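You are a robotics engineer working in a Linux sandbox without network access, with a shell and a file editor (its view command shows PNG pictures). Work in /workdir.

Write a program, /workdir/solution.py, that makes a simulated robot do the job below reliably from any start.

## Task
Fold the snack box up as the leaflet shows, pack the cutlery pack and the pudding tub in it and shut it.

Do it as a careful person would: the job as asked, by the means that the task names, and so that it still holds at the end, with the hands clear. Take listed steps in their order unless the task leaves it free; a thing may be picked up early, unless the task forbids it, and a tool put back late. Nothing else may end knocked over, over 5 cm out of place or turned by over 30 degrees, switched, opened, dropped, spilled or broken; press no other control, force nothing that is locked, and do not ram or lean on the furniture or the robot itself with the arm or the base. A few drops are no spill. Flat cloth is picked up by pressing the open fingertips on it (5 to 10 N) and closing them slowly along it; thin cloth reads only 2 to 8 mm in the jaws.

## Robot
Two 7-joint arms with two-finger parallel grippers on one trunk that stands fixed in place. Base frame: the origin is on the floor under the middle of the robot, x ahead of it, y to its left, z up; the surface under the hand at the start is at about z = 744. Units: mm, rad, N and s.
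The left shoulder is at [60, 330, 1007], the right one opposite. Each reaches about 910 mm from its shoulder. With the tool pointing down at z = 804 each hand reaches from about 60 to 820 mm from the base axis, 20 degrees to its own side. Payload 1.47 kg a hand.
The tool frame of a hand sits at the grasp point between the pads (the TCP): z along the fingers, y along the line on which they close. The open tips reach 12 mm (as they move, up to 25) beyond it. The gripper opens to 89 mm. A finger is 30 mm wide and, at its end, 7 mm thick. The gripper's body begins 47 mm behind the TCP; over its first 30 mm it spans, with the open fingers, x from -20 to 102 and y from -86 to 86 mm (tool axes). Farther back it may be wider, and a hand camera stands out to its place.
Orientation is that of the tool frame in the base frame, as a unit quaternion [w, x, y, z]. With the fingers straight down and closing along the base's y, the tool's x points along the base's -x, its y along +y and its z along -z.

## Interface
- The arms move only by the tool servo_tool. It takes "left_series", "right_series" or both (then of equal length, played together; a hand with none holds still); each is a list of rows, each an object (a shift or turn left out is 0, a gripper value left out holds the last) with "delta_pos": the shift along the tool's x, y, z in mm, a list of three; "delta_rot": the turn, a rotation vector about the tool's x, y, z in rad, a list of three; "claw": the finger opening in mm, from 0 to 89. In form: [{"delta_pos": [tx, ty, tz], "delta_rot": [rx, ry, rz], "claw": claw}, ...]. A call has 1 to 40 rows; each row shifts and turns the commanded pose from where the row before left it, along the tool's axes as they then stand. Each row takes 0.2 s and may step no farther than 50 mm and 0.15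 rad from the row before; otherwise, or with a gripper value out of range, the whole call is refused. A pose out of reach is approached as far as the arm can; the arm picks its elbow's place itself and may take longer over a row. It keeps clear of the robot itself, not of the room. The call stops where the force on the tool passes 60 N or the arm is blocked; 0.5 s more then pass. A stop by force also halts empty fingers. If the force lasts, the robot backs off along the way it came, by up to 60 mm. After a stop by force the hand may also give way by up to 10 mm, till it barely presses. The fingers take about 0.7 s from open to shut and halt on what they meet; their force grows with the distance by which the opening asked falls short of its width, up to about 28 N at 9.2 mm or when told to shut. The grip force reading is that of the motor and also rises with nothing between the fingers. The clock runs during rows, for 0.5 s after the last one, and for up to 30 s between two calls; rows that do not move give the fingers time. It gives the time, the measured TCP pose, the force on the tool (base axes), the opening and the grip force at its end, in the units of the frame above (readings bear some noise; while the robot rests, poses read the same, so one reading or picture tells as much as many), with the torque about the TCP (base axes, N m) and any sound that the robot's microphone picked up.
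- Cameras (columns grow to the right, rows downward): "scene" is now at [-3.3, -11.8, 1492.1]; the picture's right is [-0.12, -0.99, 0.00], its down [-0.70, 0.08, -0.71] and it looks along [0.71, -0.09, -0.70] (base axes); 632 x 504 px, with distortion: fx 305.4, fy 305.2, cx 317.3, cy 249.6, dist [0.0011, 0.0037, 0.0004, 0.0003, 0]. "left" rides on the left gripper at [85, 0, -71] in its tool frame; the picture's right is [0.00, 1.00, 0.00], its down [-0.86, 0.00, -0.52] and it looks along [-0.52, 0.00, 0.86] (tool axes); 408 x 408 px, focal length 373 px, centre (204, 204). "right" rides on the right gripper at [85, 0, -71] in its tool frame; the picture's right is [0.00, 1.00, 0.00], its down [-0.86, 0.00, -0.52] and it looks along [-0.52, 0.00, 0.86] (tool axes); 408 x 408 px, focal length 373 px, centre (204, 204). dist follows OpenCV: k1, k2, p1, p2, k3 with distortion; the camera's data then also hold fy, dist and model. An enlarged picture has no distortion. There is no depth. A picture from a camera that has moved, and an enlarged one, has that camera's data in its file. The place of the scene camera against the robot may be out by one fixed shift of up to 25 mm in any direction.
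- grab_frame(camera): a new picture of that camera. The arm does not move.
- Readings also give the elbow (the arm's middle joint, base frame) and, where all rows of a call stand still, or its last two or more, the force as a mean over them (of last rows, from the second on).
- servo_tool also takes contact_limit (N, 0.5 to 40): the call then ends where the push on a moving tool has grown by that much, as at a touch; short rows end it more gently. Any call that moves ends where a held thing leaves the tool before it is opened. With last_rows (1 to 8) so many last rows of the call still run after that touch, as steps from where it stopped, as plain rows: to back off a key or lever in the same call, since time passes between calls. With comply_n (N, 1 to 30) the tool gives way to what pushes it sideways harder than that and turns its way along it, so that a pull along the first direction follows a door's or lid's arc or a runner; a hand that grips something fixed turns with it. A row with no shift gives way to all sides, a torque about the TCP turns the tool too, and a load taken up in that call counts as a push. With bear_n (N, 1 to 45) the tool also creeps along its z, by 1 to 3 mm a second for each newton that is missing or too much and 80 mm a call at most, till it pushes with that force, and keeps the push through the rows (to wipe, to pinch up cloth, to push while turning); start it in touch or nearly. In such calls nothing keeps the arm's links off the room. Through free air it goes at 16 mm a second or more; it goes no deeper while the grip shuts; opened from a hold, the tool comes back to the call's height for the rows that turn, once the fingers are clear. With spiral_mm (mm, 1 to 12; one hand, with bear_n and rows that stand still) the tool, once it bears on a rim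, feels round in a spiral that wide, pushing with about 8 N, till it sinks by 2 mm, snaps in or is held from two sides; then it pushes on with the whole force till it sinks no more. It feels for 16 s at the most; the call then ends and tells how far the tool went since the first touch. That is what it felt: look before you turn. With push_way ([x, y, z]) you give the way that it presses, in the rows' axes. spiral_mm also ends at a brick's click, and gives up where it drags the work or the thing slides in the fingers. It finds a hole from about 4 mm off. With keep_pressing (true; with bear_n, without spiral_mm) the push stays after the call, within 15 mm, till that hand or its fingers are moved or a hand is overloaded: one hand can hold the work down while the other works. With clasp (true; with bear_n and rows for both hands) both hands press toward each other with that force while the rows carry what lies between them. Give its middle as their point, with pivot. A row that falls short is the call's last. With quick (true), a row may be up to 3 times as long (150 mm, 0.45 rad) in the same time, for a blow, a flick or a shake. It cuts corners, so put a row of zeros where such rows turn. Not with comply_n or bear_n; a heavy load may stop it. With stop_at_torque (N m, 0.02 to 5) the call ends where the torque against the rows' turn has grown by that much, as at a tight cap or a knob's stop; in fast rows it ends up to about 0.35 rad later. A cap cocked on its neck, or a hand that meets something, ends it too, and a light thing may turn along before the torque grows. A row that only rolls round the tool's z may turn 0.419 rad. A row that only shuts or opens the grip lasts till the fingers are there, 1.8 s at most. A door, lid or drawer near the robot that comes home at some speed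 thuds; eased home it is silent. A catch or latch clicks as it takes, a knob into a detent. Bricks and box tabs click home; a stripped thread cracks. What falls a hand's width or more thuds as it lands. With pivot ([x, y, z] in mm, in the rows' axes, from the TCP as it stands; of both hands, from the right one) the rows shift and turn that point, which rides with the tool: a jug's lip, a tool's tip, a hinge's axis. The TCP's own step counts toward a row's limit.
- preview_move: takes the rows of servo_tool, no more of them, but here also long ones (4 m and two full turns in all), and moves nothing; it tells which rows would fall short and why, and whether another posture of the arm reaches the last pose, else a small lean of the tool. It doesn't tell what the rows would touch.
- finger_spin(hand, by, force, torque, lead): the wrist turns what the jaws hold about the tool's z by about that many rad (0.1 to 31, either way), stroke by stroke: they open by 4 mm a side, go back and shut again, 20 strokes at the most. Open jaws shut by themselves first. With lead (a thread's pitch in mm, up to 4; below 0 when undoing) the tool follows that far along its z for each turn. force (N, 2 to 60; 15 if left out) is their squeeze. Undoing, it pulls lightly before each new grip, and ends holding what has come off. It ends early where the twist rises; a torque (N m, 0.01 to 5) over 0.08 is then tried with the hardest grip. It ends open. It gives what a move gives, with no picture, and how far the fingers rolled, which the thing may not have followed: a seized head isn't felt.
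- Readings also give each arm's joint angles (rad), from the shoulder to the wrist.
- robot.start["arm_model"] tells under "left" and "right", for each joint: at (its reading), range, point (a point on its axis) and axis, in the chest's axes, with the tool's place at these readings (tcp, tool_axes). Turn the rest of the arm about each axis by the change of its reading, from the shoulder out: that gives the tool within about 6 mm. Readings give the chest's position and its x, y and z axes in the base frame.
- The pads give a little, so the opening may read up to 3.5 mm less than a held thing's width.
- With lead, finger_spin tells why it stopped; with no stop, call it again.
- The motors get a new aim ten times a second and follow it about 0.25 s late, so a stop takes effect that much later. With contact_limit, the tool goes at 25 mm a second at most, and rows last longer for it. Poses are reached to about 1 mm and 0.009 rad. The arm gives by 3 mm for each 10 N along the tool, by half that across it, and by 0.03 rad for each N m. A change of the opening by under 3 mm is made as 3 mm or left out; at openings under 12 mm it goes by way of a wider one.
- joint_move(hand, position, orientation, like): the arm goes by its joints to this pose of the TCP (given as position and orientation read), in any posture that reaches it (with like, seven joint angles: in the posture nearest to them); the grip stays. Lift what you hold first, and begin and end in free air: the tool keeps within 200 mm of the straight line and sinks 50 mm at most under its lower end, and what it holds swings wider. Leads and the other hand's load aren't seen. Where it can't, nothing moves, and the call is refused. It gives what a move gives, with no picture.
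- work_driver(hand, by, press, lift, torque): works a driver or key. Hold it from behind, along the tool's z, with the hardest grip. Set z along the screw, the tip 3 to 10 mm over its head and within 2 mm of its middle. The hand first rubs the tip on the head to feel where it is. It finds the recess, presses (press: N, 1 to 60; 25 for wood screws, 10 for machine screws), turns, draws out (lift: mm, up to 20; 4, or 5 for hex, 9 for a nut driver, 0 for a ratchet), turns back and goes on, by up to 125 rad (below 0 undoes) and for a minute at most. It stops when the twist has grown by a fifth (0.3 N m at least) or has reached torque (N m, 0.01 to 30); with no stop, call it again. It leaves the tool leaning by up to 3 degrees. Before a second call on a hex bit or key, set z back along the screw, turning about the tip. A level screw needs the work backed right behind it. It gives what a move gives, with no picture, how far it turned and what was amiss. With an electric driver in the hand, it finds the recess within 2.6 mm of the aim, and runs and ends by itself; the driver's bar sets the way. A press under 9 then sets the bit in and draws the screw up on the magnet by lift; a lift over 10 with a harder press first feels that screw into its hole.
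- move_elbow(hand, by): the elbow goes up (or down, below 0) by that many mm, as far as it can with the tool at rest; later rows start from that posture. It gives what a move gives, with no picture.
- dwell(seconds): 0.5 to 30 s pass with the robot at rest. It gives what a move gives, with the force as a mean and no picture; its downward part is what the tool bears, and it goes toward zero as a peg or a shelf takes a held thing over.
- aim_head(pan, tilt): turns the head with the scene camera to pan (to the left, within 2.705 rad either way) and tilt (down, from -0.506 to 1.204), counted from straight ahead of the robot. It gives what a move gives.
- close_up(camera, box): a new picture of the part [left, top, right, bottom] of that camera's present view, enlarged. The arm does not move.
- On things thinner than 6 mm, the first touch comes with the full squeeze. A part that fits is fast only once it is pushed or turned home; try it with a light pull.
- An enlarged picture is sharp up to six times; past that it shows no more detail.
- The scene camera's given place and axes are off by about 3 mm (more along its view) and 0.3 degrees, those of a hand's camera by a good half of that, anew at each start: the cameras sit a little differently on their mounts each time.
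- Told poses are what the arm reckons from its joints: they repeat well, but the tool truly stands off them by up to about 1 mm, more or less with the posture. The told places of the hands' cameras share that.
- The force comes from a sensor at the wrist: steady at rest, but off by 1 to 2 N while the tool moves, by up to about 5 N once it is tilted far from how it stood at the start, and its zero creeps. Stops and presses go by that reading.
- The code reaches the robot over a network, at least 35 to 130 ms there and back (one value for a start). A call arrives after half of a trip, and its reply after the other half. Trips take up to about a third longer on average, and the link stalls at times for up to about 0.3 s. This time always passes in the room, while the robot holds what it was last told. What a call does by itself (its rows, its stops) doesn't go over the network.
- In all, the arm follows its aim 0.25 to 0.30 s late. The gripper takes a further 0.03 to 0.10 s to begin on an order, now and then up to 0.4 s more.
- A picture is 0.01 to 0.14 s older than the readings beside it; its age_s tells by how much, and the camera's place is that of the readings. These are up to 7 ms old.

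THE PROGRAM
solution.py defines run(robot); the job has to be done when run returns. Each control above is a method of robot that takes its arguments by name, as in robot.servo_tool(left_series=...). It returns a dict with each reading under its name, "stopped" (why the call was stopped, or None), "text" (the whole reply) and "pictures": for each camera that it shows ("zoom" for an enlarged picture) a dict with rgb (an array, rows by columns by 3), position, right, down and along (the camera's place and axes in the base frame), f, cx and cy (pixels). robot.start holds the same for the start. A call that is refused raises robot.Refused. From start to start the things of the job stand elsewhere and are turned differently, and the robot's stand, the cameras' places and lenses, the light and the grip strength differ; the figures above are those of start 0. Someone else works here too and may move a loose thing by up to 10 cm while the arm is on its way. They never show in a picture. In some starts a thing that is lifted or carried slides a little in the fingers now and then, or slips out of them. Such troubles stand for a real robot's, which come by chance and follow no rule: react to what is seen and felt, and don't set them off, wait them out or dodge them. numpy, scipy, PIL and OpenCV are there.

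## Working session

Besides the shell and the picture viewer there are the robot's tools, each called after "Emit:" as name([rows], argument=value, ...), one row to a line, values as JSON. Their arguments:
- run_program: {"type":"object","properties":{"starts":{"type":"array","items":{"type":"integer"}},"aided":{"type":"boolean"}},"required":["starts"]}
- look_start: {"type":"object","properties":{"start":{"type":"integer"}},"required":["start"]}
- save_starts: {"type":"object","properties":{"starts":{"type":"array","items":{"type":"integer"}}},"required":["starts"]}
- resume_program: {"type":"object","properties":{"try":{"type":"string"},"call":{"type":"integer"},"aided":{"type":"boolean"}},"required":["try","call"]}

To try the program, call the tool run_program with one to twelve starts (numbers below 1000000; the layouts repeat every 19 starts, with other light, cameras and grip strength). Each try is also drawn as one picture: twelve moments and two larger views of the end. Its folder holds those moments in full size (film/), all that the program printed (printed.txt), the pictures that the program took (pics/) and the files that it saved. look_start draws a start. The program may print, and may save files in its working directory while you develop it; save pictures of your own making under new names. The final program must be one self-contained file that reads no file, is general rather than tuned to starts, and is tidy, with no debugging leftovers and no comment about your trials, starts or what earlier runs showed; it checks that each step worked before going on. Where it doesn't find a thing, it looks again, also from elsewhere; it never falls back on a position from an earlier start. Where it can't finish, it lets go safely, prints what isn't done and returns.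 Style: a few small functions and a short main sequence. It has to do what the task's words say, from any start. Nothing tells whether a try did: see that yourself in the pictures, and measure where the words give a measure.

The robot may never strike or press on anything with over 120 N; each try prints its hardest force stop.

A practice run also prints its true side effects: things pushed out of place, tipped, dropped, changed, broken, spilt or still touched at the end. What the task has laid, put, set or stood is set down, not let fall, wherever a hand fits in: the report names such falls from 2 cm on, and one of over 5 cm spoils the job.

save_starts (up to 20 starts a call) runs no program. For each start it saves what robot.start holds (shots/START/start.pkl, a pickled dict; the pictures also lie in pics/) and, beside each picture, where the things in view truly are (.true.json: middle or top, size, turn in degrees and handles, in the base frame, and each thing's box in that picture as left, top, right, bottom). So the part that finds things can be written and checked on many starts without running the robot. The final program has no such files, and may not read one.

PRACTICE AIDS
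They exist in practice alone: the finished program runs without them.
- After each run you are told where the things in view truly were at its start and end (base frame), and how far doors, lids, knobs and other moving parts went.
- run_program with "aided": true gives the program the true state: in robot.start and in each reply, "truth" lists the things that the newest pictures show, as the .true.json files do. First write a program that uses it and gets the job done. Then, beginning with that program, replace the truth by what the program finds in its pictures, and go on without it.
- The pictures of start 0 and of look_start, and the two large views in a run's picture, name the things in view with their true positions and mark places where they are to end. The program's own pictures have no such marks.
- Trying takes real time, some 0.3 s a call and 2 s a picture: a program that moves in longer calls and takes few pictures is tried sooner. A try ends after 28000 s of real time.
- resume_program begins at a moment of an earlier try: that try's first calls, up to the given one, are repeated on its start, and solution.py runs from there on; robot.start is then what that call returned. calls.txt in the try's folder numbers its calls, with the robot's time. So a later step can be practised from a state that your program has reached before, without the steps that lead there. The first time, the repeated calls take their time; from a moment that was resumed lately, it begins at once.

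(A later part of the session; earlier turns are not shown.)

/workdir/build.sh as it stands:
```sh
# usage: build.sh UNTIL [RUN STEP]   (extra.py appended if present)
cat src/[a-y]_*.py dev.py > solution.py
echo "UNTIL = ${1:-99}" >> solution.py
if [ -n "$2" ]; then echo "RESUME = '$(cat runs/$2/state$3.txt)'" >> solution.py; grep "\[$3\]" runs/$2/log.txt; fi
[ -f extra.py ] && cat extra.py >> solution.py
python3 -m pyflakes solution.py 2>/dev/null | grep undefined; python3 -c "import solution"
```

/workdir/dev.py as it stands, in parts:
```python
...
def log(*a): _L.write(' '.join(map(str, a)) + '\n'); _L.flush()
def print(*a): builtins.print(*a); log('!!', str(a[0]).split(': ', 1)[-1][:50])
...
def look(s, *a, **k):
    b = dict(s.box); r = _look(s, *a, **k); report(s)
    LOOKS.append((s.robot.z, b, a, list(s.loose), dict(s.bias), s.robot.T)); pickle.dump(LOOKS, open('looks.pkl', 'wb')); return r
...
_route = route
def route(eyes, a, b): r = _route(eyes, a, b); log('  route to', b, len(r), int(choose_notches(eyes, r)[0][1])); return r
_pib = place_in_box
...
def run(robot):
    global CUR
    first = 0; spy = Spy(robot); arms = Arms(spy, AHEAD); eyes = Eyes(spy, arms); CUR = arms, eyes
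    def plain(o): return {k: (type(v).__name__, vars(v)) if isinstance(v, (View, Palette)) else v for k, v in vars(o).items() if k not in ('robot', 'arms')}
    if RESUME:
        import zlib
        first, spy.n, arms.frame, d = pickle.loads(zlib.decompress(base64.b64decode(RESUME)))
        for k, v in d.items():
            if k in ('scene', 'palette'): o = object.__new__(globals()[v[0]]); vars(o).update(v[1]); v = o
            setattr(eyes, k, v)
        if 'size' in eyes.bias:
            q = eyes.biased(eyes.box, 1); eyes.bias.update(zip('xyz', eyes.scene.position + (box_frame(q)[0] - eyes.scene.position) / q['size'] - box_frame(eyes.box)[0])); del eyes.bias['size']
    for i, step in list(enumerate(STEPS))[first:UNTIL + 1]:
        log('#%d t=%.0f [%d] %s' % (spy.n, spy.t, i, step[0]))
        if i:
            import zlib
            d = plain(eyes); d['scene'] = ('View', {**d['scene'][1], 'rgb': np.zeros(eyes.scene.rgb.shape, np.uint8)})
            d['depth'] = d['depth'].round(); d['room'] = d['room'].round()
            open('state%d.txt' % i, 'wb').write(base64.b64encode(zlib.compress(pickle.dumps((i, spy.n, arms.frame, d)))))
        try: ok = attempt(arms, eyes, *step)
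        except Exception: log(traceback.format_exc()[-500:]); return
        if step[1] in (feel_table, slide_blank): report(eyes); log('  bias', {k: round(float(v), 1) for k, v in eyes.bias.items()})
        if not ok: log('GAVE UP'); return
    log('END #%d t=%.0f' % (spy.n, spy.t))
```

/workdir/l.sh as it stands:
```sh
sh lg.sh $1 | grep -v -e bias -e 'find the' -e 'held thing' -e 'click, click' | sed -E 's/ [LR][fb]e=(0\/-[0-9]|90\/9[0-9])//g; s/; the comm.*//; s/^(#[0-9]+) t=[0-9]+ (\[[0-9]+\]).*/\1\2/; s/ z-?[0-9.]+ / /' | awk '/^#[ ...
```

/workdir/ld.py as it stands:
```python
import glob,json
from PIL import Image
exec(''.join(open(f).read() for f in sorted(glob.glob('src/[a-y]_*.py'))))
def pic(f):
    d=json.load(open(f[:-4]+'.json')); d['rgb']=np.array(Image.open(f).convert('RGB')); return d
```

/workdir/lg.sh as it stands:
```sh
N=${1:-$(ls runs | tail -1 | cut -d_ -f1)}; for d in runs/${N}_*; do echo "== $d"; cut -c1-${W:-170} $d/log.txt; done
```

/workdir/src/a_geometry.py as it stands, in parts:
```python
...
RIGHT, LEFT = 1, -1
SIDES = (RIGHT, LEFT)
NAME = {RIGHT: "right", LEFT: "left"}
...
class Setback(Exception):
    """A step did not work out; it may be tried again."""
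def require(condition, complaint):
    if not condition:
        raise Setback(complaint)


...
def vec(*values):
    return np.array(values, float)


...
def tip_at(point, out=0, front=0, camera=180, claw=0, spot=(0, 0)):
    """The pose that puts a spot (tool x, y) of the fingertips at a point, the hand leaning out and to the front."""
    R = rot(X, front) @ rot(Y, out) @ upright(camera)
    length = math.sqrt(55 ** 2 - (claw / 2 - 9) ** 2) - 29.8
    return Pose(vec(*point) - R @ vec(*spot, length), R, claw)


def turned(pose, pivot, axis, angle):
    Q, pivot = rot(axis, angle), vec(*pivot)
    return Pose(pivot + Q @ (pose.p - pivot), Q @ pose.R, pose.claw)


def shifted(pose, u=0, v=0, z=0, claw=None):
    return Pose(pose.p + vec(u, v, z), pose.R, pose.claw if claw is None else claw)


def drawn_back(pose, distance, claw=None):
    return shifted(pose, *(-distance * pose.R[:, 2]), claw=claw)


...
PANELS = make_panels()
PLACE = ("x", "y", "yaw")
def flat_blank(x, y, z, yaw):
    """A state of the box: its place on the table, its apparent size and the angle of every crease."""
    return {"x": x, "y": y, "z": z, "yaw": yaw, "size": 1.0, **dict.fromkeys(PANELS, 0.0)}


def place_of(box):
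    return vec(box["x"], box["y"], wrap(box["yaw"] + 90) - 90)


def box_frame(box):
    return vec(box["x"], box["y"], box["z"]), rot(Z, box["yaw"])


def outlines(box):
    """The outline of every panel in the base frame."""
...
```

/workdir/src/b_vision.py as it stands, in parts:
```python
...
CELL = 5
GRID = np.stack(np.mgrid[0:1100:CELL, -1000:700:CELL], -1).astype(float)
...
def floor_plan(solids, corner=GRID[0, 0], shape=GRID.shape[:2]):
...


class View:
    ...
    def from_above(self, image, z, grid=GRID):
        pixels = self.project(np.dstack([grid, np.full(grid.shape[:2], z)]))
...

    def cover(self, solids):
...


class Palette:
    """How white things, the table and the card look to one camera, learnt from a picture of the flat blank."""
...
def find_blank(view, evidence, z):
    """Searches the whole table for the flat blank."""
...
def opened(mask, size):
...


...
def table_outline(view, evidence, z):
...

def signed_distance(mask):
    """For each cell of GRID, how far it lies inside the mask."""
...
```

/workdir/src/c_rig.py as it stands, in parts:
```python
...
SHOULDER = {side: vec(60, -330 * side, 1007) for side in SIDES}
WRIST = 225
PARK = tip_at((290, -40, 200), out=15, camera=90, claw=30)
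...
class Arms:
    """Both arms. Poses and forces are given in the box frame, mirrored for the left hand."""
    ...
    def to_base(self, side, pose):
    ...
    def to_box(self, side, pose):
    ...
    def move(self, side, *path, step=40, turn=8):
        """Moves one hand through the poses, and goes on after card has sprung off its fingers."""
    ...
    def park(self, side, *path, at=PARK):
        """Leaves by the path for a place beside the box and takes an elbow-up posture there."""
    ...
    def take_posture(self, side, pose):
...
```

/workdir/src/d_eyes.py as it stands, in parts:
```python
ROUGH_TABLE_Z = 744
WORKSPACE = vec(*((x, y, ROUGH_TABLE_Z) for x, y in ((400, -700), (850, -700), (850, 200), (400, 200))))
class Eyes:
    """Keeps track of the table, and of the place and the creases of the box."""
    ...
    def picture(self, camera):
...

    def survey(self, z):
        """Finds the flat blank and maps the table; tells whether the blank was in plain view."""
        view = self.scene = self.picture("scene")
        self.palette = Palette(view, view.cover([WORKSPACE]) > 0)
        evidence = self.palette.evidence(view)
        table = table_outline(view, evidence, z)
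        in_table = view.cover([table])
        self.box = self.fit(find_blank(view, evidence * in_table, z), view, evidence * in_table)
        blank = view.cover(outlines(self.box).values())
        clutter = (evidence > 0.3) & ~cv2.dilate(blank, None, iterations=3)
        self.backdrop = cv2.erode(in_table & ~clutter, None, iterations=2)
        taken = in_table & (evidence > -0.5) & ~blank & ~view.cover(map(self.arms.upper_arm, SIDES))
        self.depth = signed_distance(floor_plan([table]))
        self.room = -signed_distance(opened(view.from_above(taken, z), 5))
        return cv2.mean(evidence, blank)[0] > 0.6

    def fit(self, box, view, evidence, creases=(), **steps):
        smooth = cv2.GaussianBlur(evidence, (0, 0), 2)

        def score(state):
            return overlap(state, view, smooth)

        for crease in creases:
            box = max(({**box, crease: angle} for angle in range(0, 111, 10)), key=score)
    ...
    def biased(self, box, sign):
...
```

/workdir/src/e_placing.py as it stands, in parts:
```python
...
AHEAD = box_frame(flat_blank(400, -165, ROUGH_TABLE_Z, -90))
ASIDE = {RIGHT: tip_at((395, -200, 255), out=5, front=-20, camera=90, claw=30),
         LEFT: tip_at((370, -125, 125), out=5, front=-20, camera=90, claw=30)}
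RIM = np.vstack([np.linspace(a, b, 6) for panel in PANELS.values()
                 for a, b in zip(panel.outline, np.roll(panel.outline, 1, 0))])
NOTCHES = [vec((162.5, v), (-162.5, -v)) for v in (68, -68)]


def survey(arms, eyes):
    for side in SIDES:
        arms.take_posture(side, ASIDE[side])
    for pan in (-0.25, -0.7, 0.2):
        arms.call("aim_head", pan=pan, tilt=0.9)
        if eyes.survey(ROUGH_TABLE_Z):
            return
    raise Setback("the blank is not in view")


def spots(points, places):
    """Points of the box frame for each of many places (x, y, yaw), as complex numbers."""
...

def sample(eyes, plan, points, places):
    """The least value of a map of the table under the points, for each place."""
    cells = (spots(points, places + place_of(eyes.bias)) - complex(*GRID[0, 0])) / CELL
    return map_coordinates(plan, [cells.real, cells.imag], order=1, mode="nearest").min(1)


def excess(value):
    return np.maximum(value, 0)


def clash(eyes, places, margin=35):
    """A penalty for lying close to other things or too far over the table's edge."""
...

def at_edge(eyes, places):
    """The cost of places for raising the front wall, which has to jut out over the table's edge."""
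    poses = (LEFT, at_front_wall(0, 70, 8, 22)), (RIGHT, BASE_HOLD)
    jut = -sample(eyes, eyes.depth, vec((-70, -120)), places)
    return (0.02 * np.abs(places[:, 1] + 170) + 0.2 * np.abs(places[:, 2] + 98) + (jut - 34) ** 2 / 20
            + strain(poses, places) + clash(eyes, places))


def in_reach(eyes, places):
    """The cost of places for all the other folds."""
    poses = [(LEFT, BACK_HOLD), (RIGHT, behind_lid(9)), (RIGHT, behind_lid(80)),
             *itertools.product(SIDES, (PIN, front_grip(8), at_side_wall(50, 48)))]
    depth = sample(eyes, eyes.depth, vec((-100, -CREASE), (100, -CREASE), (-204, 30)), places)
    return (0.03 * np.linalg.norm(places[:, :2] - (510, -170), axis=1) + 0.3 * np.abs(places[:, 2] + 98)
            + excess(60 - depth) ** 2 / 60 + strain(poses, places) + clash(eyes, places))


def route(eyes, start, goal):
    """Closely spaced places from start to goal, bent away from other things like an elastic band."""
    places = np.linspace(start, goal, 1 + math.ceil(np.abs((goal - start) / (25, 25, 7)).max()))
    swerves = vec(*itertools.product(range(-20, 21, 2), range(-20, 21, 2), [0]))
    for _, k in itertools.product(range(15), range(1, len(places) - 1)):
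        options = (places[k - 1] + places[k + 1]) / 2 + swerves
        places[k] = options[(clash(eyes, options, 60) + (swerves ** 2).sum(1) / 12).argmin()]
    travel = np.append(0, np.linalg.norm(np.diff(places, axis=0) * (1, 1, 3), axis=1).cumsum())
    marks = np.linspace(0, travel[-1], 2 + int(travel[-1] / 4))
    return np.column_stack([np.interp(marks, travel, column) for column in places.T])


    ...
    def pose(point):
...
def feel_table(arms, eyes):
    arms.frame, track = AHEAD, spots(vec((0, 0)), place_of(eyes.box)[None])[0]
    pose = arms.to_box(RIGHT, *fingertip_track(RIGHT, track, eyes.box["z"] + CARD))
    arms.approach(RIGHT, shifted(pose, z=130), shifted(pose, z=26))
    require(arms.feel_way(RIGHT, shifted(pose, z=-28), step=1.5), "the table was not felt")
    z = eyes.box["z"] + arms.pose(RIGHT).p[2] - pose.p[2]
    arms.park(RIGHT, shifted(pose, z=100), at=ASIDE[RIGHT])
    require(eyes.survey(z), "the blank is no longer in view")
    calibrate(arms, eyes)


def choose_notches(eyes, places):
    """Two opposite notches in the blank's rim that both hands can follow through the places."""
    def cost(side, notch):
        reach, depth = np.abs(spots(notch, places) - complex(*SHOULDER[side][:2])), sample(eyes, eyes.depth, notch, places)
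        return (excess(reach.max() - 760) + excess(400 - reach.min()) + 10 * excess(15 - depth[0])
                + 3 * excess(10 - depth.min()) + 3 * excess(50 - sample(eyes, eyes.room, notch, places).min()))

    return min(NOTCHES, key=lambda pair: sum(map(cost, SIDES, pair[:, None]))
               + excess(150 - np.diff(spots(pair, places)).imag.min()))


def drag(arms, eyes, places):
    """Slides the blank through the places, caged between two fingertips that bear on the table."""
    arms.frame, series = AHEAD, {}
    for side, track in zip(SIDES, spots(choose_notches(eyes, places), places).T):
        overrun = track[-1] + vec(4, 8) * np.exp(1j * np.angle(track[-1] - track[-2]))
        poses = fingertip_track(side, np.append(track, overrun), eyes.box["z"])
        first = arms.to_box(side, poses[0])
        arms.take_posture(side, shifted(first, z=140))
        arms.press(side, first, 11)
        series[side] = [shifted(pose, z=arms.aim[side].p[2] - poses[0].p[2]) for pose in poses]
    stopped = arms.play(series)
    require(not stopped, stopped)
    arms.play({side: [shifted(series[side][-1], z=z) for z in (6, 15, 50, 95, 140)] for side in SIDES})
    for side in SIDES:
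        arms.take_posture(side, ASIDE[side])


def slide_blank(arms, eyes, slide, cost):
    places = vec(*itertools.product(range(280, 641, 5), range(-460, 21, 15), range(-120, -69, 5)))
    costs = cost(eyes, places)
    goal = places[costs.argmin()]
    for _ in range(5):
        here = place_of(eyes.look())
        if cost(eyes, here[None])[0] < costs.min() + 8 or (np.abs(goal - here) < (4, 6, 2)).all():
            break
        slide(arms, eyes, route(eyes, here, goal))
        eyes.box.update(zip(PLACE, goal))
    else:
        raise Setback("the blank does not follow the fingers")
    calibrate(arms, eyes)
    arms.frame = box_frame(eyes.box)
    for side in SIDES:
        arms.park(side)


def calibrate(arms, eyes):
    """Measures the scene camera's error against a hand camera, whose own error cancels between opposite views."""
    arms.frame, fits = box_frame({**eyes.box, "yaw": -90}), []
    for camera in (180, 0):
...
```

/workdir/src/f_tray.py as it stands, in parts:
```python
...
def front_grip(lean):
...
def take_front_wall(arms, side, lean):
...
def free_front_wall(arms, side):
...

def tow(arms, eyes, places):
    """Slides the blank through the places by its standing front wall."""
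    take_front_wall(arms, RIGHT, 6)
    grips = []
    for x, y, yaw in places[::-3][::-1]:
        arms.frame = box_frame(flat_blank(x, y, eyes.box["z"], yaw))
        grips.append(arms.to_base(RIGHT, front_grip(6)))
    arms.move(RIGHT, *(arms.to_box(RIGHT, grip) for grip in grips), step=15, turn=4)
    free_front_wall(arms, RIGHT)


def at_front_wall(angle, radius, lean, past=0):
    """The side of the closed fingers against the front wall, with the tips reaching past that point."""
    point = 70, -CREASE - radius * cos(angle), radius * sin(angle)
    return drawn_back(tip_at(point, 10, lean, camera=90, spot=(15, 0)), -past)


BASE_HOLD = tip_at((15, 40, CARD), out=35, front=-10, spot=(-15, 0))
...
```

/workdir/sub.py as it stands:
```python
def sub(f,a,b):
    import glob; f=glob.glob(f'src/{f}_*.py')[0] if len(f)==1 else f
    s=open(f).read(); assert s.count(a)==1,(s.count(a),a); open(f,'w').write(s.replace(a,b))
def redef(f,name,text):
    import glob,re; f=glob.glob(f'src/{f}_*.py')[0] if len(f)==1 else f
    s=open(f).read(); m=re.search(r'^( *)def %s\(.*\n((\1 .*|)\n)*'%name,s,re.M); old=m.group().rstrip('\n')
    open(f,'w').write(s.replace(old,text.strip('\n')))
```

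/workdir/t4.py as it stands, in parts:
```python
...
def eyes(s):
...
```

```bash
cd /workdir; sh l.sh
```

```text
== runs/069_start11
!! the blank is no longer in view.
  box 319 -567 -83.2 err 3.2 -8.2 -0.6 z-0.3
  box 316 -559 -82.6 err 0.4 0.6 0.0 z-0.1
#30[2]  box 316 -559 -82.6 err 0.1 0.6 0.0 z-0.1
  route to [ 325. -385. -110.] 54 68
!! it found no way there; nothing moved.
  box 314 -551 -83.8 err 0.6 0.4 0.1 z-0.1
  box 314 -551 -83.8 err 0.6 0.4 0.1 z-0.1
  route to [ 325. -385. -110.] 51 68
!! it found no way there; nothing moved.
  box 313 -545 -84.8 err 0.3 0.5 0.4 z-0.1
  box 313 -545 -84.8 err 0.5 0.5 0.3 z-0.1
  route to [ 325. -385. -110.] 50 68
!! it found no way there; nothing moved.
  box 313 -545 -84.8 err 2.5 -6.4 0.9 z-0.1
GAVE UP
== runs/069_start12
  box 618 -158 -179.5 err 0.6 -0.2 -0.1 z1.4
#16[2]  box 618 -158 -179.5 err 1.1 0.0 -0.1 z1.4
  route to [ 495. -175. -100.] 73 68
  box 458 -174 -111.7 err 0.9 -0.2 -0.5 z1.4
  route to [ 495. -175. -100.] 16 68
  box 489 -169 -102.3 err 1.0 -0.5 -0.3 z1.4
  route to [ 495. -175. -100.] 4 68
  box 491 -179 -100.4 err 0.5 0.1 -0.5 z1.4
  box 491 -178 -100.4 err 0.1 0.6 -0.4 z1.4
#86[3]  box 493 -178 -102.4 err -0.3 -0.1 -0.4 front=58/85
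#101[4]  box 493 -178 -102.4 err -0.1 -0.1 -0.4 z1.4
  route to [ 540. -175.  -95.] 15 68
  box 540 -175 -95.1 err 0.4 -0.0 -0.2 z1.4
  box 540 -176 -95.1 err 0.8 -0.3 -0.2 z1.4
END #121 t=250
== runs/069_start13
  box 571 -303 -168.2 err -0.3 -0.6 0.3 z-0.9
#16[2]  box 571 -302 -168.0 err -0.3 0.4 0.5 z-0.9
  route to [ 420. -265. -100.] 66 68
  box 429 -262 -103.4 err -2.2 -0.8 0.5 z-1.9
  route to [ 420. -265. -100.] 5 68
  box 424 -268 -100.7 err -1.6 -0.9 0.4 z-1.9
  box 425 -266 -100.8 err -1.0 1.0 0.3 z-1.9
#62[3]  box 427 -266 -101.8 err -0.7 0.8 0.3 front=70/86
#76[4]  box 428 -267 -101.8 err -0.4 0.6 0.3 z-0.9
  route to [ 490. -265. -100.] 18 68
  box 490 -264 -100.0 err -0.4 1.3 0.2 z-1.9
  box 490 -265 -100.0 err -0.1 -0.0 0.2 z-1.9
END #96 t=205
== runs/069_start15
  box 567 -64 -82.3 err -0.6 -0.1 -0.2 z-0.2
#16[2]  box 567 -64 -82.2 err -0.6 -0.1 -0.1 z-0.2
  route to [ 550. -175.  -80.] 30 68
  box 554 -169 -78.9 err 0.3 -0.3 -0.3 z-0.2
  box 554 -169 -78.9 err -0.0 -0.1 -0.0 z-0.2
#47[3]  box 556 -169 -79.7 err -0.0 -0.4 0.2 front=60/87
#63[4]  box 556 -169 -79.7 err -0.0 -0.4 0.2 z-0.2
  route to [585. -40. -95.] 36 68
  box 585 -41 -94.8 err -0.5 -0.6 0.0 z-0.2
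  box 585 -41 -94.9 err -0.4 -0.6 -0.0 z-0.2
END #83 t=184
== runs/069_start18
  box 558 -193 -100.5 err 0.5 -0.2 0.3 z-0.0
#16[2]  box 558 -193 -100.5 err 0.5 -0.2 0.3 z-0.0
  route to [ 490. -175. -100.] 21 68
  box 503 -176 -104.3 err 0.4 0.0 0.2 z-0.0
  route to [ 490. -175. -100.] 6 68
  box 496 -173 -101.5 err 0.3 -0.3 0.4 z-0.0
  box 495 -173 -101.5 err -1.1 -0.3 0.5 z-0.0
#61[3]  box 496 -172 -103.1 err -1.4 -0.4 0.3 front=60/84
#76[4]  box 496 -172 -103.1 err -1.4 -0.4 0.3 z-0.0
  route to [ 525. -220.  -95.] 17 68
  box 524 -220 -95.0 err -1.3 -0.4 0.4 z-0.0
  box 526 -219 -95.1 err 0.2 0.4 0.3 z-0.0
END #96 t=196
== runs/069_start6
  box 428 -80 -77.2 err 0.4 -0.4 0.1 z-0.0
#16[2]  box 428 -80 -77.0 err -0.1 0.1 0.2 z-0.0
  route to [ 385. -340.  -85.] 69 68
  box 391 -332 -85.2 err 0.7 -0.9 0.3 z-0.0
  box 389 -331 -85.2 err -0.9 -0.6 0.3 z-0.0
#46[3]!! the left hand fell short.
  stop#56 attempt+10 stopped in row 12 (left hand): the arm was blocked (arm near the other arm)
  stop#57 attempt+10 stopped in row 1 (left hand): the arm was blocked (arm near the other arm)
  box 392 -332 -84.6 err -0.9 -0.9 -0.0 z-0.0
!! the left hand fell short.
  stop#69 attempt+10 stopped in row 9 (left hand): the arm was blocked (arm near the other arm)
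  box 394 -332 -83.9 err -1.1 -1.0 0.2 z-0.0
!! the left hand fell short.
  stop#82 attempt+10 stopped in row 13 (left hand): the arm was blocked (arm near the other arm)
  stop#83 attempt+10 stopped in row 1 (left hand): the arm was blocked (arm near the other arm)
GAVE UP
== runs/069_start7
  box 557 -280 -84.8 err -1.4 1.5 0.2 z-0.3
#16[2]  box 557 -280 -84.7 err -1.4 1.5 0.3 z-0.3
  route to [ 455. -250. -100.] 35 68
  box 519 -288 -92.9 err -1.7 1.2 0.5 z-0.3
  route to [ 455. -250. -100.] 22 68
  box 472 -251 -105.8 err -1.4 1.8 0.0 z-0.3
  route to [ 455. -250. -100.] 8 68
  box 474 -254 -104.6 err -1.7 0.9 0.1 z-0.3
  route to [ 455. -250. -100.] 7 68
  box 472 -252 -105.2 err -1.6 1.3 0.0 z-0.3
  route to [ 455. -250. -100.] 7 68
!! the blank does not follow the fingers.
  box 472 -253 -104.3 err -1.6 1.7 0.3 z-0.3
  box 472 -253 -104.3 err -1.6 1.4 0.3 z-0.3
  route to [ 455. -250. -100.] 7 68
  box 471 -253 -104.5 err -1.4 1.6 0.2 z-0.3
  route to [ 455. -250. -100.] 7 68
  box 470 -253 -104.6 err -1.4 1.6 0.1 z-0.3
  route to [ 455. -250. -100.] 7 68
  box 471 -252 -103.8 err -0.8 1.0 0.0 z-0.3
  route to [ 455. -250. -100.] 6 68
  box 467 -254 -103.9 err -1.4 1.5 0.1 z-0.3
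  route to [ 455. -250. -100.] 6 68
!! the blank does not follow the fingers.
  box 467 -251 -103.0 err -1.8 1.4 0.2 z-0.3
  box 468 -251 -103.0 err -1.5 1.4 0.2 z-0.3
  route to [ 455. -250. -100.] 5 68
  box 464 -252 -103.1 err -1.5 1.7 0.0 z-0.3
  route to [ 455. -250. -100.] 5 68
  box 463 -245 -103.4 err -1.4 1.0 0.1 z-0.3
  box 462 -246 -103.2 err -2.2 0.2 0.3 z-0.3
#247[3]  box 464 -246 -103.2 err -2.2 0.7 0.3 front=57/86
#261[4]  box 464 -246 -103.3 err -2.5 0.9 0.2 z-0.3
  route to [ 495. -280.  -95.] 15 68
  box 493 -278 -94.2 err -2.3 0.9 0.3 z-0.3
  box 494 -278 -94.2 err -1.3 1.0 0.3 z-0.3
END #281 t=477
== runs/069_start9
  box 440 -170 -30.5 err -0.3 -0.3 0.1 z0.4
#16[2]  box 440 -170 -30.5 err -0.0 -0.3 0.1 z0.4
  route to [ 380. -430.  -85.] 80 -68
  box 426 -433 -70.3 err 0.6 0.1 0.3 z0.4
  route to [ 380. -430.  -85.] 18 68
  box 386 -428 -87.1 err 0.7 -0.4 0.2 z0.4
  box 384 -428 -87.0 err -1.6 -0.1 0.2 z0.4
#66[3]!! the left hand fell short.
  box 390 -430 -86.0 err -1.5 -0.3 0.2 z0.4
!! the left hand fell short.
  box 396 -432 -85.1 err -1.6 -0.3 0.3 z0.4
!! the left hand fell short.
GAVE UP
```

```bash
cd /workdir && cat > extra.py <<'E'
def run(robot):
    arms=Arms(robot,AHEAD)
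    for yaw in (-85,-108):
      for x in (390,360,325):
        o=''
        for y in (-80,-160,-240,-320,-390):
            arms.frame=box_frame(flat_blank(x,y,775,yaw))
            try:
                for s in SIDES: arms.move(s,PARK)
                for s in SIDES:
                    try: arms.take_posture(s,PARK)
                    except robot.Refused: o+=' j'+NAME[s][0]
                arms.move(RIGHT,BASE_HOLD)
                start = at_front_wall(0, 70, 8, 22)
                arms.move(LEFT, shifted(start, u=40, z=110), shifted(start, z=40),start)
                o+=' [%d ok %.0f]'%(y,np.linalg.norm(arms.pose(LEFT).p-start.p))
            except Setback as e: o+=' [%d %s %s]'%(y,str(e)[-28:],re.findall(r'\(([^)]*(?:near|limit|reach)[^)]*)\)',arms.readings['text'])[:1])
            arms.frame=AHEAD
            for s in (LEFT,RIGHT):
                with suppress(Setback): arms.move(s,shifted(arms.pose(s),u=60,z=60))
                with suppress(Setback,robot.Refused): arms.take_posture(s,PARK)
        log(yaw,x,o)
E
sh build.sh
```

```text
(no output)
```

Emit:
run_program(starts=[15], aided=true)

```text
start 15: the program ran to its end; ended at 573 s after 296 calls; force stops 0; side effects: none; picture: runs/070_start15/film.png
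truly, at the start (base frame, mm): snack box middle [568.0, -64.0, 751.0], turned -82.0 degrees; cutlery pack middle [631.0, 383.0, 766.0], turned -27.0 degrees; snack box inside top [572.0, -63.0, 752.0], turned -82.0 degrees; pudding tub middle [767.0, 402.0, 776.0], turned -115.0 degrees; snack box front wall middle [479.0, -76.0, 751.0], turned to 0.0 degrees (shut 90.0, open 0.0); snack box left front ear middle [464.0, 48.0, 751.0], turned to -0.0 degrees (shut 90.0, open 0.0); white kitchen board middle [679.0, 405.0, 754.0], turned -115.0 degrees; snack box right front ear middle [497.0, -199.0, 751.0], turned to -0.0 degrees (shut 90.0, open 0.0); snack box left outer wall middle [550.0, 67.0, 751.0], turned to -0.0 degrees (shut 90.0, open 0.0); snack box left wall top middle [545.0, 100.0, 751.0], turned to 0.0 degrees (shut 90.0, open 0.0); snack box left inner wall middle [541.0, 133.0, 751.0], turned to 0.0 degrees (shut 90.0, open 0.0); snack box right outer wall middle [586.0, -194.0, 751.0], turned to 0.0 degrees (shut 90.0, open 0.0); snack box back wall middle [656.0, -51.0, 751.0], turned to -0.0 degrees (shut 90.0, open 0.0); snack box right wall top middle [590.0, -227.0, 751.0], turned to 0.0 degrees (shut 90.0, open 0.0); snack box left back ear middle [638.0, 72.0, 751.0], turned to 0.0 degrees (shut 90.0, open 0.0); snack box right inner wall middle [595.0, -260.0, 751.0], turned to 0.0 degrees (shut 90.0, open 0.0)
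truly, at the end (base frame, mm): snack box middle [568.0, -64.0, 751.0], turned -82.0 degrees; cutlery pack middle [631.0, 383.0, 766.0], turned -27.0 degrees; snack box inside top [572.0, -63.0, 752.0], turned -82.0 degrees; pudding tub middle [767.0, 402.0, 776.0], turned -115.0 degrees; snack box left front ear middle [464.0, 48.0, 751.0], turned to -0.0 degrees (shut 90.0, open 0.0); snack box left inner wall middle [541.0, 133.0, 751.0], turned to 0.0 degrees (shut 90.0, open 0.0); snack box left wall top middle [545.0, 100.0, 751.0], turned to 0.0 degrees (shut 90.0, open 0.0); snack box left outer wall middle [550.0, 67.0, 751.0], turned to -0.0 degrees (shut 90.0, open 0.0); snack box front wall middle [479.0, -76.0, 751.0], turned to 0.0 degrees (shut 90.0, open 0.0); snack box left back ear middle [638.0, 72.0, 751.0], turned to 0.0 degrees (shut 90.0, open 0.0); snack box right front ear middle [497.0, -199.0, 751.0], turned to -0.0 degrees (shut 90.0, open 0.0); snack box right inner wall middle [595.0, -260.0, 751.0], turned to 0.0 degrees (shut 90.0, open 0.0); snack box right wall top middle [590.0, -227.0, 751.0], turned to 0.0 degrees (shut 90.0, open 0.0); snack box back wall middle [656.0, -51.0, 751.0], turned to -0.0 degrees (shut 90.0, open 0.0); snack box right outer wall middle [586.0, -194.0, 751.0], turned to 0.0 degrees (shut 90.0, open 0.0); snack box left lid wing middle [730.0, 76.0, 751.0], turned to 0.0 degrees (shut 90.0, open 0.0)
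truly, parts that move: snack box front wall turns from 90 (shut) to 0 (open) degrees: 0 at the start, 0 to 0 on the way, 0 at the end; snack box left front ear turns from 90 (shut) to 0 (open) degrees: -0 at the start, -0 to -0 on the way, -0 at the end; snack box right front ear turns from 90 (shut) to 0 (open) degrees: -0 at the start, -0 to -0 on the way, -0 at the end; snack box left outer wall turns from 90 (shut) to 0 (open) degrees: -0 at the start, -0 to -0 on the way, -0 at the end; snack box left wall top turns from 90 (shut) to 0 (open) degrees: 0 at the start, 0 to 0 on the way, 0 at the end; snack box left inner wall turns from 90 (shut) to 0 (open) degrees: 0 at the start, 0 to 0 on the way, 0 at the end; snack box right outer wall turns from 90 (shut) to 0 (open) degrees: 0 at the start, 0 to 0 on the way, 0 at the end; snack box back wall turns from 90 (shut) to 0 (open) degrees: -0 at the start, -0 to -0 on the way, -0 at the end
```

```bash
cd /workdir; W=600 sh lg.sh
```

```text
== runs/070_start15
-85 390  [-80 the left hand fell short []] [-160 ok 1] [-240 ok 1] [-320 ok 1] [-390 the left hand fell short []]
-85 360  [-80 ok 1] [-160 ok 2] [-240 ok 1] [-320 the left hand fell short []] [-390 the left hand fell short []]
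-85 325  [-80 ok 1] [-160 ok 0] [-240 ok 1] [-320 the left hand fell short []] [-390 the left hand fell short []]
-108 390  [-80 ok 2] [-160 ok 1] [-240 ok 2] [-320 ok 2] [-390 ok 1]
-108 360  [-80 ok 1] [-160 ok 1] [-240 ok 0] [-320 ok 2] [-390 ok 1]
-108 325  [-80 ok 1] [-160 ok 1] [-240 ok 1] [-320 ok 1] [-390 ok 1]
```

```bash
cd /workdir && rm extra.py; cat >> ld.py <<'E'
def state(run,step):
    import pickle,zlib,base64
    d=pickle.loads(zlib.decompress(base64.b64decode(open(f'runs/{run}/state{step}.txt').read())))[3]
    e=Eyes(None,None); vars(e).update(d); return e
def planim(e,marks):
    im=np.zeros((*e.room.shape,3),np.uint8); im[e.depth>0]=(40,90,40); im[e.room<0]=200
    for p,col in zip(marks,((0,150,255),(255,255,0),(255,0,255))):
        z=(spots(RIM,p[None]+place_of(e.bias))[0]+1000j)/5; im[z.real.astype(int),z.imag.astype(int)]=col
    return im[20:200,40:300][::-1,::-1].copy()
E
cat > t10.py <<'E'
from ld import *
M=[]
for s in (7,13,6,11,9,18,12,15):
    e=state(f'069_start{s}',2)
    places = vec(*itertools.product(range(280, 641, 5), range(-460, 21, 15), range(-120, -69, 5))); c=at_edge(e,places); g=places[c.argmin()]
    c2=in_reach(e,places); g2=places[c2.argmin()]
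    print(s,place_of(e.box).round(),g,c.min().round(),g2,c2.min().round(),clash(e,g2[None]).round())
    M.append(planim(e,(place_of(e.box),g,g2))); cv2.putText(M[-1],str(s),(3,15),0,.5,(0,0,255))
cv2.imwrite('m.png',np.vstack([np.hstack(M[i:i+4]) for i in range(0,8,4)]))
E
python3 t10.py
```

```text
7 [ 557. -280.  -85.] [ 455. -250. -100.] 2.0 [ 495. -280.  -95.] 4.0 [0.]
13 [ 571. -303. -168.] [ 420. -265. -100.] 2.0 [ 475. -265. -100.] 4.0 [0.]
6 [428. -80. -77.] [ 385. -340.  -85.] 6.0 [ 455. -190. -100.] 2.0 [0.]
11 [ 316. -559.  -83.] [ 325. -385. -110.] 9.0 [ 350. -415. -100.] 18.0 [5.]
9 [ 440. -170.  -30.] [ 375. -445.  -90.] 9.0 [ 430. -175. -100.] 3.0 [0.]
18 [ 558. -193. -101.] [ 490. -175. -100.] 1.0 [ 525. -220.  -95.] 3.0 [0.]
12 [ 618. -158. -179.] [ 495. -175. -100.] 1.0 [ 540. -175.  -95.] 2.0 [0.]
15 [567. -64. -82.] [ 550. -175.  -80.] 4.0 [585. -40. -95.] 5.0 [0.]
```

View /workdir/m.png

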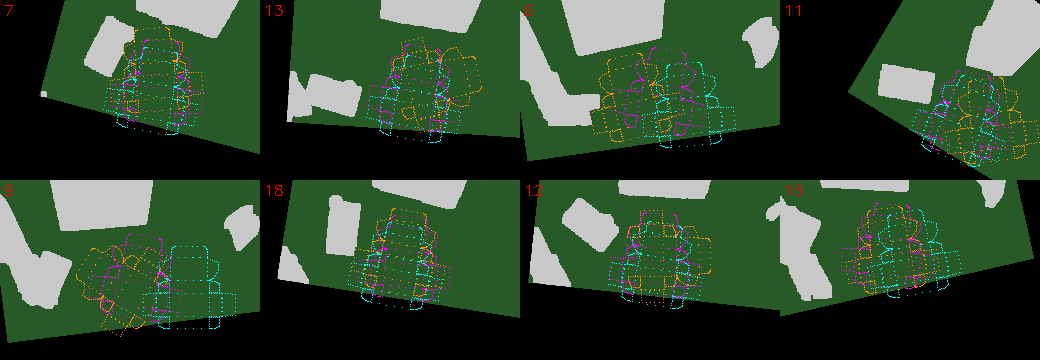

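```bash
cd /workdir && cat > p.py <<'E'
from sub import *
sub('e',"NOTCHES = [vec((162.5, v), (-162.5, -v)) for v in (68, -68)]","NOTCHES = [vec((165, right), (-165, left)) for right, left in itertools.product((70, -70), repeat=2)]")
redef('e','sample','''
def sample(eyes, plan, points, places):
    """The values of a map of the table under the points, for each place."""
    cells = (spots(points, places + place_of(eyes.bias)) - complex(*GRID[0, 0])) / CELL
    return map_coordinates(plan, [cells.real, cells.imag], order=1, mode="nearest")


def clearance(eyes):
    """How far each point of the blank's rim now is from other things."""
    return sample(eyes, eyes.room, RIM, place_of(eyes.box)[None])[0]
''')
redef('e','clash','''
def clash(eyes, rim, places, margin=35):
    """A penalty for lying close to other things or too far over the table's edge."""
    room = sample(eyes, eyes.room, rim, places).min(1)
    depth = sample(eyes, eyes.depth, PANELS["base"].outline, places).min(1)
    return 3 * excess(8 - room) + excess(margin - room) ** 2 / 60 + 3 * excess(10 - depth)
''')
redef('e','strain','''
def distance_to(shoulder, points):
    return np.abs(points - complex(*shoulder[:2]))


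def strain(poses, places):
    """A penalty for wrists that would be too far from their shoulders or too near the robot."""
    cost = 0
    for side, pose in poses:
        u, v, z = drawn_back(pose, WRIST).p
        wrist = spots(vec((side * u, v)), places)[:, 0]
        own, other = distance_to(SHOULDER[side], wrist), distance_to(SHOULDER[-side], wrist)
        reach = np.hypot(own, ROUGH_TABLE_Z + z - SHOULDER[side][2])
        cost += sum(excess(value) ** 2 for value in (reach - 685, 215 - own, 240 - other, 165 - wrist.real)) / 60
    return cost
''')
redef('e','at_edge','''
def at_edge(eyes, places):
    """The cost of places for raising the front wall, which has to jut out over the table's edge.

    Parts of the blank that touch another thing are moved as little as possible, as it may ride along.
    """
    poses = (LEFT, at_front_wall(0, 70, 8, 22)), (RIGHT, BASE_HOLD)
    jut = -sample(eyes, eyes.depth, vec((-70, -120)), places)[:, 0]
    travel, gaps = np.abs(spots(RIM, places) - spots(RIM, place_of(eyes.box)[None])), clearance(eyes)
    return (0.02 * np.abs(places[:, 1] + 170) + 0.1 * np.abs(places[:, 2] + 98) + (jut - 34) ** 2 / 20
            + 0.02 * travel.mean(1) + 0.12 * (travel * (gaps < 8)).max(1)
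            + strain(poses, places) + clash(eyes, RIM[gaps > 30], places))
''')
sub('e',"(-204, 30)), places)\n","(-204, 30)), places).min(1)\n")
sub('e',"+ strain(poses, places) + clash(eyes, places))","+ strain(poses, places) + clash(eyes, RIM, places, 45))")
sub('e',"""    for _, k in itertools.product(range(15)""","""    free_rim = RIM[clearance(eyes) > 30]
    for _, k in itertools.product(range(15)""")
sub('e',"clash(eyes, options, 60)","clash(eyes, free_rim, options, 45)")
redef('e','choose_notches','''
def choose_notches(eyes, places):
    """A notch in the blank's rim for each hand, from which it can push the blank through the places."""
    def cost(side, notch):
        track, depth = spots(notch, places), sample(eyes, eyes.depth, notch, places)
        own, other = distance_to(SHOULDER[side], track), distance_to(SHOULDER[-side], track)
        moves = np.diff(spots(vec((120 * side, 0)), places)[:, 0]) / np.exp(1j * np.radians(places[1:, 2]))
        return (excess(moves.imag * np.sign(notch[0, 1])).sum() + 2 * excess(own.max() - 790) + excess(350 - own.min())
                + 2 * excess(330 - other.min()) + 10 * excess(15 - depth[0, 0]) + 3 * excess(10 - depth.min())
                + 3 * excess(40 - sample(eyes, eyes.room, notch, places).min()))

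    return min(NOTCHES, key=lambda pair: sum(map(cost, SIDES, pair[:, None]))
               + excess(150 - np.diff(spots(pair, places)).imag.min()))
''')
sub('e',"vec(4, 8) * np.exp","vec(4, 8, 12) * np.exp")
redef('e','slide_blank','''
def slide_blank(arms, eyes, slide, cost):
    clear_view(arms)
    eyes.look()
    eyes.map_table()
    places = vec(*itertools.product(range(280, 641, 6), range(-460, 21, 15), range(-120, -69, 5)))
    goal = places[cost(eyes, places).argmin()]
    for _ in range(5):
        here = place_of(eyes.box)
        if np.diff(cost(eyes, vec(goal, here))) < 6 or (np.abs(goal - here) < (5, 8, 2)).all():
            break
        slide(arms, eyes, route(eyes, here, goal))
        eyes.box.update(zip(PLACE, goal))
        eyes.look()
    else:
        raise Setback("the blank does not follow the fingers")
    calibrate(arms, eyes)
    arms.frame = box_frame(eyes.box)
    for side in SIDES:
        arms.park(side)
''')
sub('e','''def survey(arms, eyes):
    for side in SIDES:
        arms.take_posture(side, ASIDE[side])
''','''def clear_view(arms):
    arms.frame = AHEAD
    for side in SIDES:
        arms.take_posture(side, ASIDE[side])


def survey(arms, eyes):
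    clear_view(arms)
''')
sub('e','''140)] for side in SIDES})
    for side in SIDES:
        arms.take_posture(side, ASIDE[side])
''','''140)] for side in SIDES})
    clear_view(arms)
''')
sub('e','''    require(eyes.survey(z), "the blank is no longer in view")
''','''    eyes.survey(z)
''')
redef('d','survey','''
    def survey(self, z):
        """Finds the table and the flat blank; tells whether the blank was in plain view."""
        view = self.scene = self.picture("scene")
        self.palette = Palette(view, view.cover([WORKSPACE]) > 0)
        evidence = self.palette.evidence(view)
        self.table = table_outline(view, evidence, z)
        evidence *= view.cover([self.table])
        self.box = self.fit(find_blank(view, evidence, z), view, evidence)
        self.map_table()
        return cv2.mean(evidence, view.cover(outlines(self.box).values()))[0] > 0.5

    def map_table(self):
        """Maps how far each spot of the table is from its edge and from things other than the box."""
        view = self.picture("scene")
        evidence, in_table = self.palette.evidence(view), view.cover([self.table])
        box = view.cover(outlines(self.biased(self.box, 1)).values())
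        clutter = (evidence > 0.3) & ~cv2.dilate(box, None, iterations=3)
        self.backdrop = cv2.erode(in_table & ~clutter, None, iterations=2)
        taken = in_table & (evidence > -0.5) & ~box & ~view.cover(map(self.arms.upper_arm, SIDES))
        self.depth = signed_distance(floor_plan([self.table]))
        self.room = -signed_distance(opened(view.from_above(taken, self.table[0, 2]), 5))
''')
redef('f','tow','''
def tow(arms, eyes, places):
    """Slides the blank through the places by its standing front wall, tilted so that what lies on its rim slips off."""
    grip, pinned, grips = front_grip(6), RIM[clearance(eyes) < 10], []
    if len(pinned):
        side = np.sign(pinned[:, 0].mean())
        grip = turned(grip, (side * RIM[:, 0].max(), 0, 0), Y, 12 * side)
    arms.frame = box_frame(eyes.box)
    arms.park(RIGHT)
    take_front_wall(arms, RIGHT, 6)
    for x, y, yaw in places[0], *places[::-3][::-1]:
        arms.frame = box_frame(flat_blank(x, y, eyes.box["z"], yaw))
        grips.append(arms.to_base(RIGHT, grip))
    arms.move(RIGHT, *(arms.to_box(RIGHT, grip) for grip in grips), front_grip(6), step=15, turn=4)
    free_front_wall(arms, RIGHT)
''')
sub('f',"tip_at(point, 10, lean, camera=90","tip_at(point, 18, lean, camera=90")
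sub('dev.py',"int(choose_notches(eyes, r)[0][1]))","choose_notches(eyes, r)[:, 1], (clearance(eyes) < 8).sum())")
E
python3 p.py; cat > t10.py <<'E'
from ld import *
import time
M=[]
for s in (7,13,6,11,9,18,12,15):
    e=state(f'069_start{s}',2); t=time.time()
    places = vec(*itertools.product(range(280, 641, 6), range(-460, 21, 15), range(-120, -69, 5))); c=at_edge(e,places); g=places[c.argmin()]
    c2=in_reach(e,places); g2=places[c2.argmin()]; r=route(e,place_of(e.box),g)
    print(s,place_of(e.box).round(),g,c.min().round(),at_edge(e,r[:1]).round(),choose_notches(e,r)[:,1],len(r),g2,c2.min().round(),{k:round(v) for k,v in e.bias.items()},round(time.time()-t,1))
E
python3 t10.py
```

```text
7 [ 557. -280.  -85.] [ 466. -220. -100.] 13.0 [411.] [70. 70.] 31 [ 490. -295.  -95.] 5.0 {'x': 9, 'y': -4, 'yaw': 0, 'z': 14} 1.3
13 [ 571. -303. -168.] [ 424. -265.  -95.] 7.0 [4608.] [ 70. -70.] 68 [ 478. -280. -100.] 4.0 {'x': 4, 'y': -3, 'yaw': 0, 'z': 16} 1.9
6 [428. -80. -77.] [ 352. -100.  -85.] 12.0 [268.] [ 70. -70.] 22 [ 442. -175. -100.] 3.0 {'x': 6, 'y': -4, 'yaw': 0, 'z': 9} 2.0
11 [ 316. -559.  -83.] [ 322. -370. -115.] 24.0 [677.] [70. 70.] 55 [ 328. -430. -105.] 23.0 {'x': -2, 'y': -3, 'yaw': 0, 'z': 9} 1.7
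9 [ 440. -170.  -30.] [ 346. -175.  -85.] 5.0 [376.] [70. 70.] 49 [ 424. -175. -100.] 3.0 {'x': 0, 'y': -2, 'yaw': 0, 'z': 9} 1.7
18 [ 558. -193. -101.] [ 490. -175. -105.] 9.0 [218.] [70. 70.] 20 [ 526. -235.  -95.] 3.0 {'x': 0, 'y': 0, 'yaw': 0, 'z': 7} 1.3
12 [ 618. -158. -179.] [ 496. -175. -100.] 5.0 [4204.] [ 70. -70.] 70 [ 538. -175.  -95.] 2.0 {'x': -1, 'y': -2, 'yaw': 0, 'z': 8} 2.2
15 [567. -64. -82.] [ 544. -145.  -80.] 4.0 [89.] [70. 70.] 23 [586. -40. -95.] 5.0 {'x': 1, 'y': 1, 'yaw': 0, 'z': 16} 1.6
```

```bash
cd /workdir && sh build.sh
```

```text
(no output)
```

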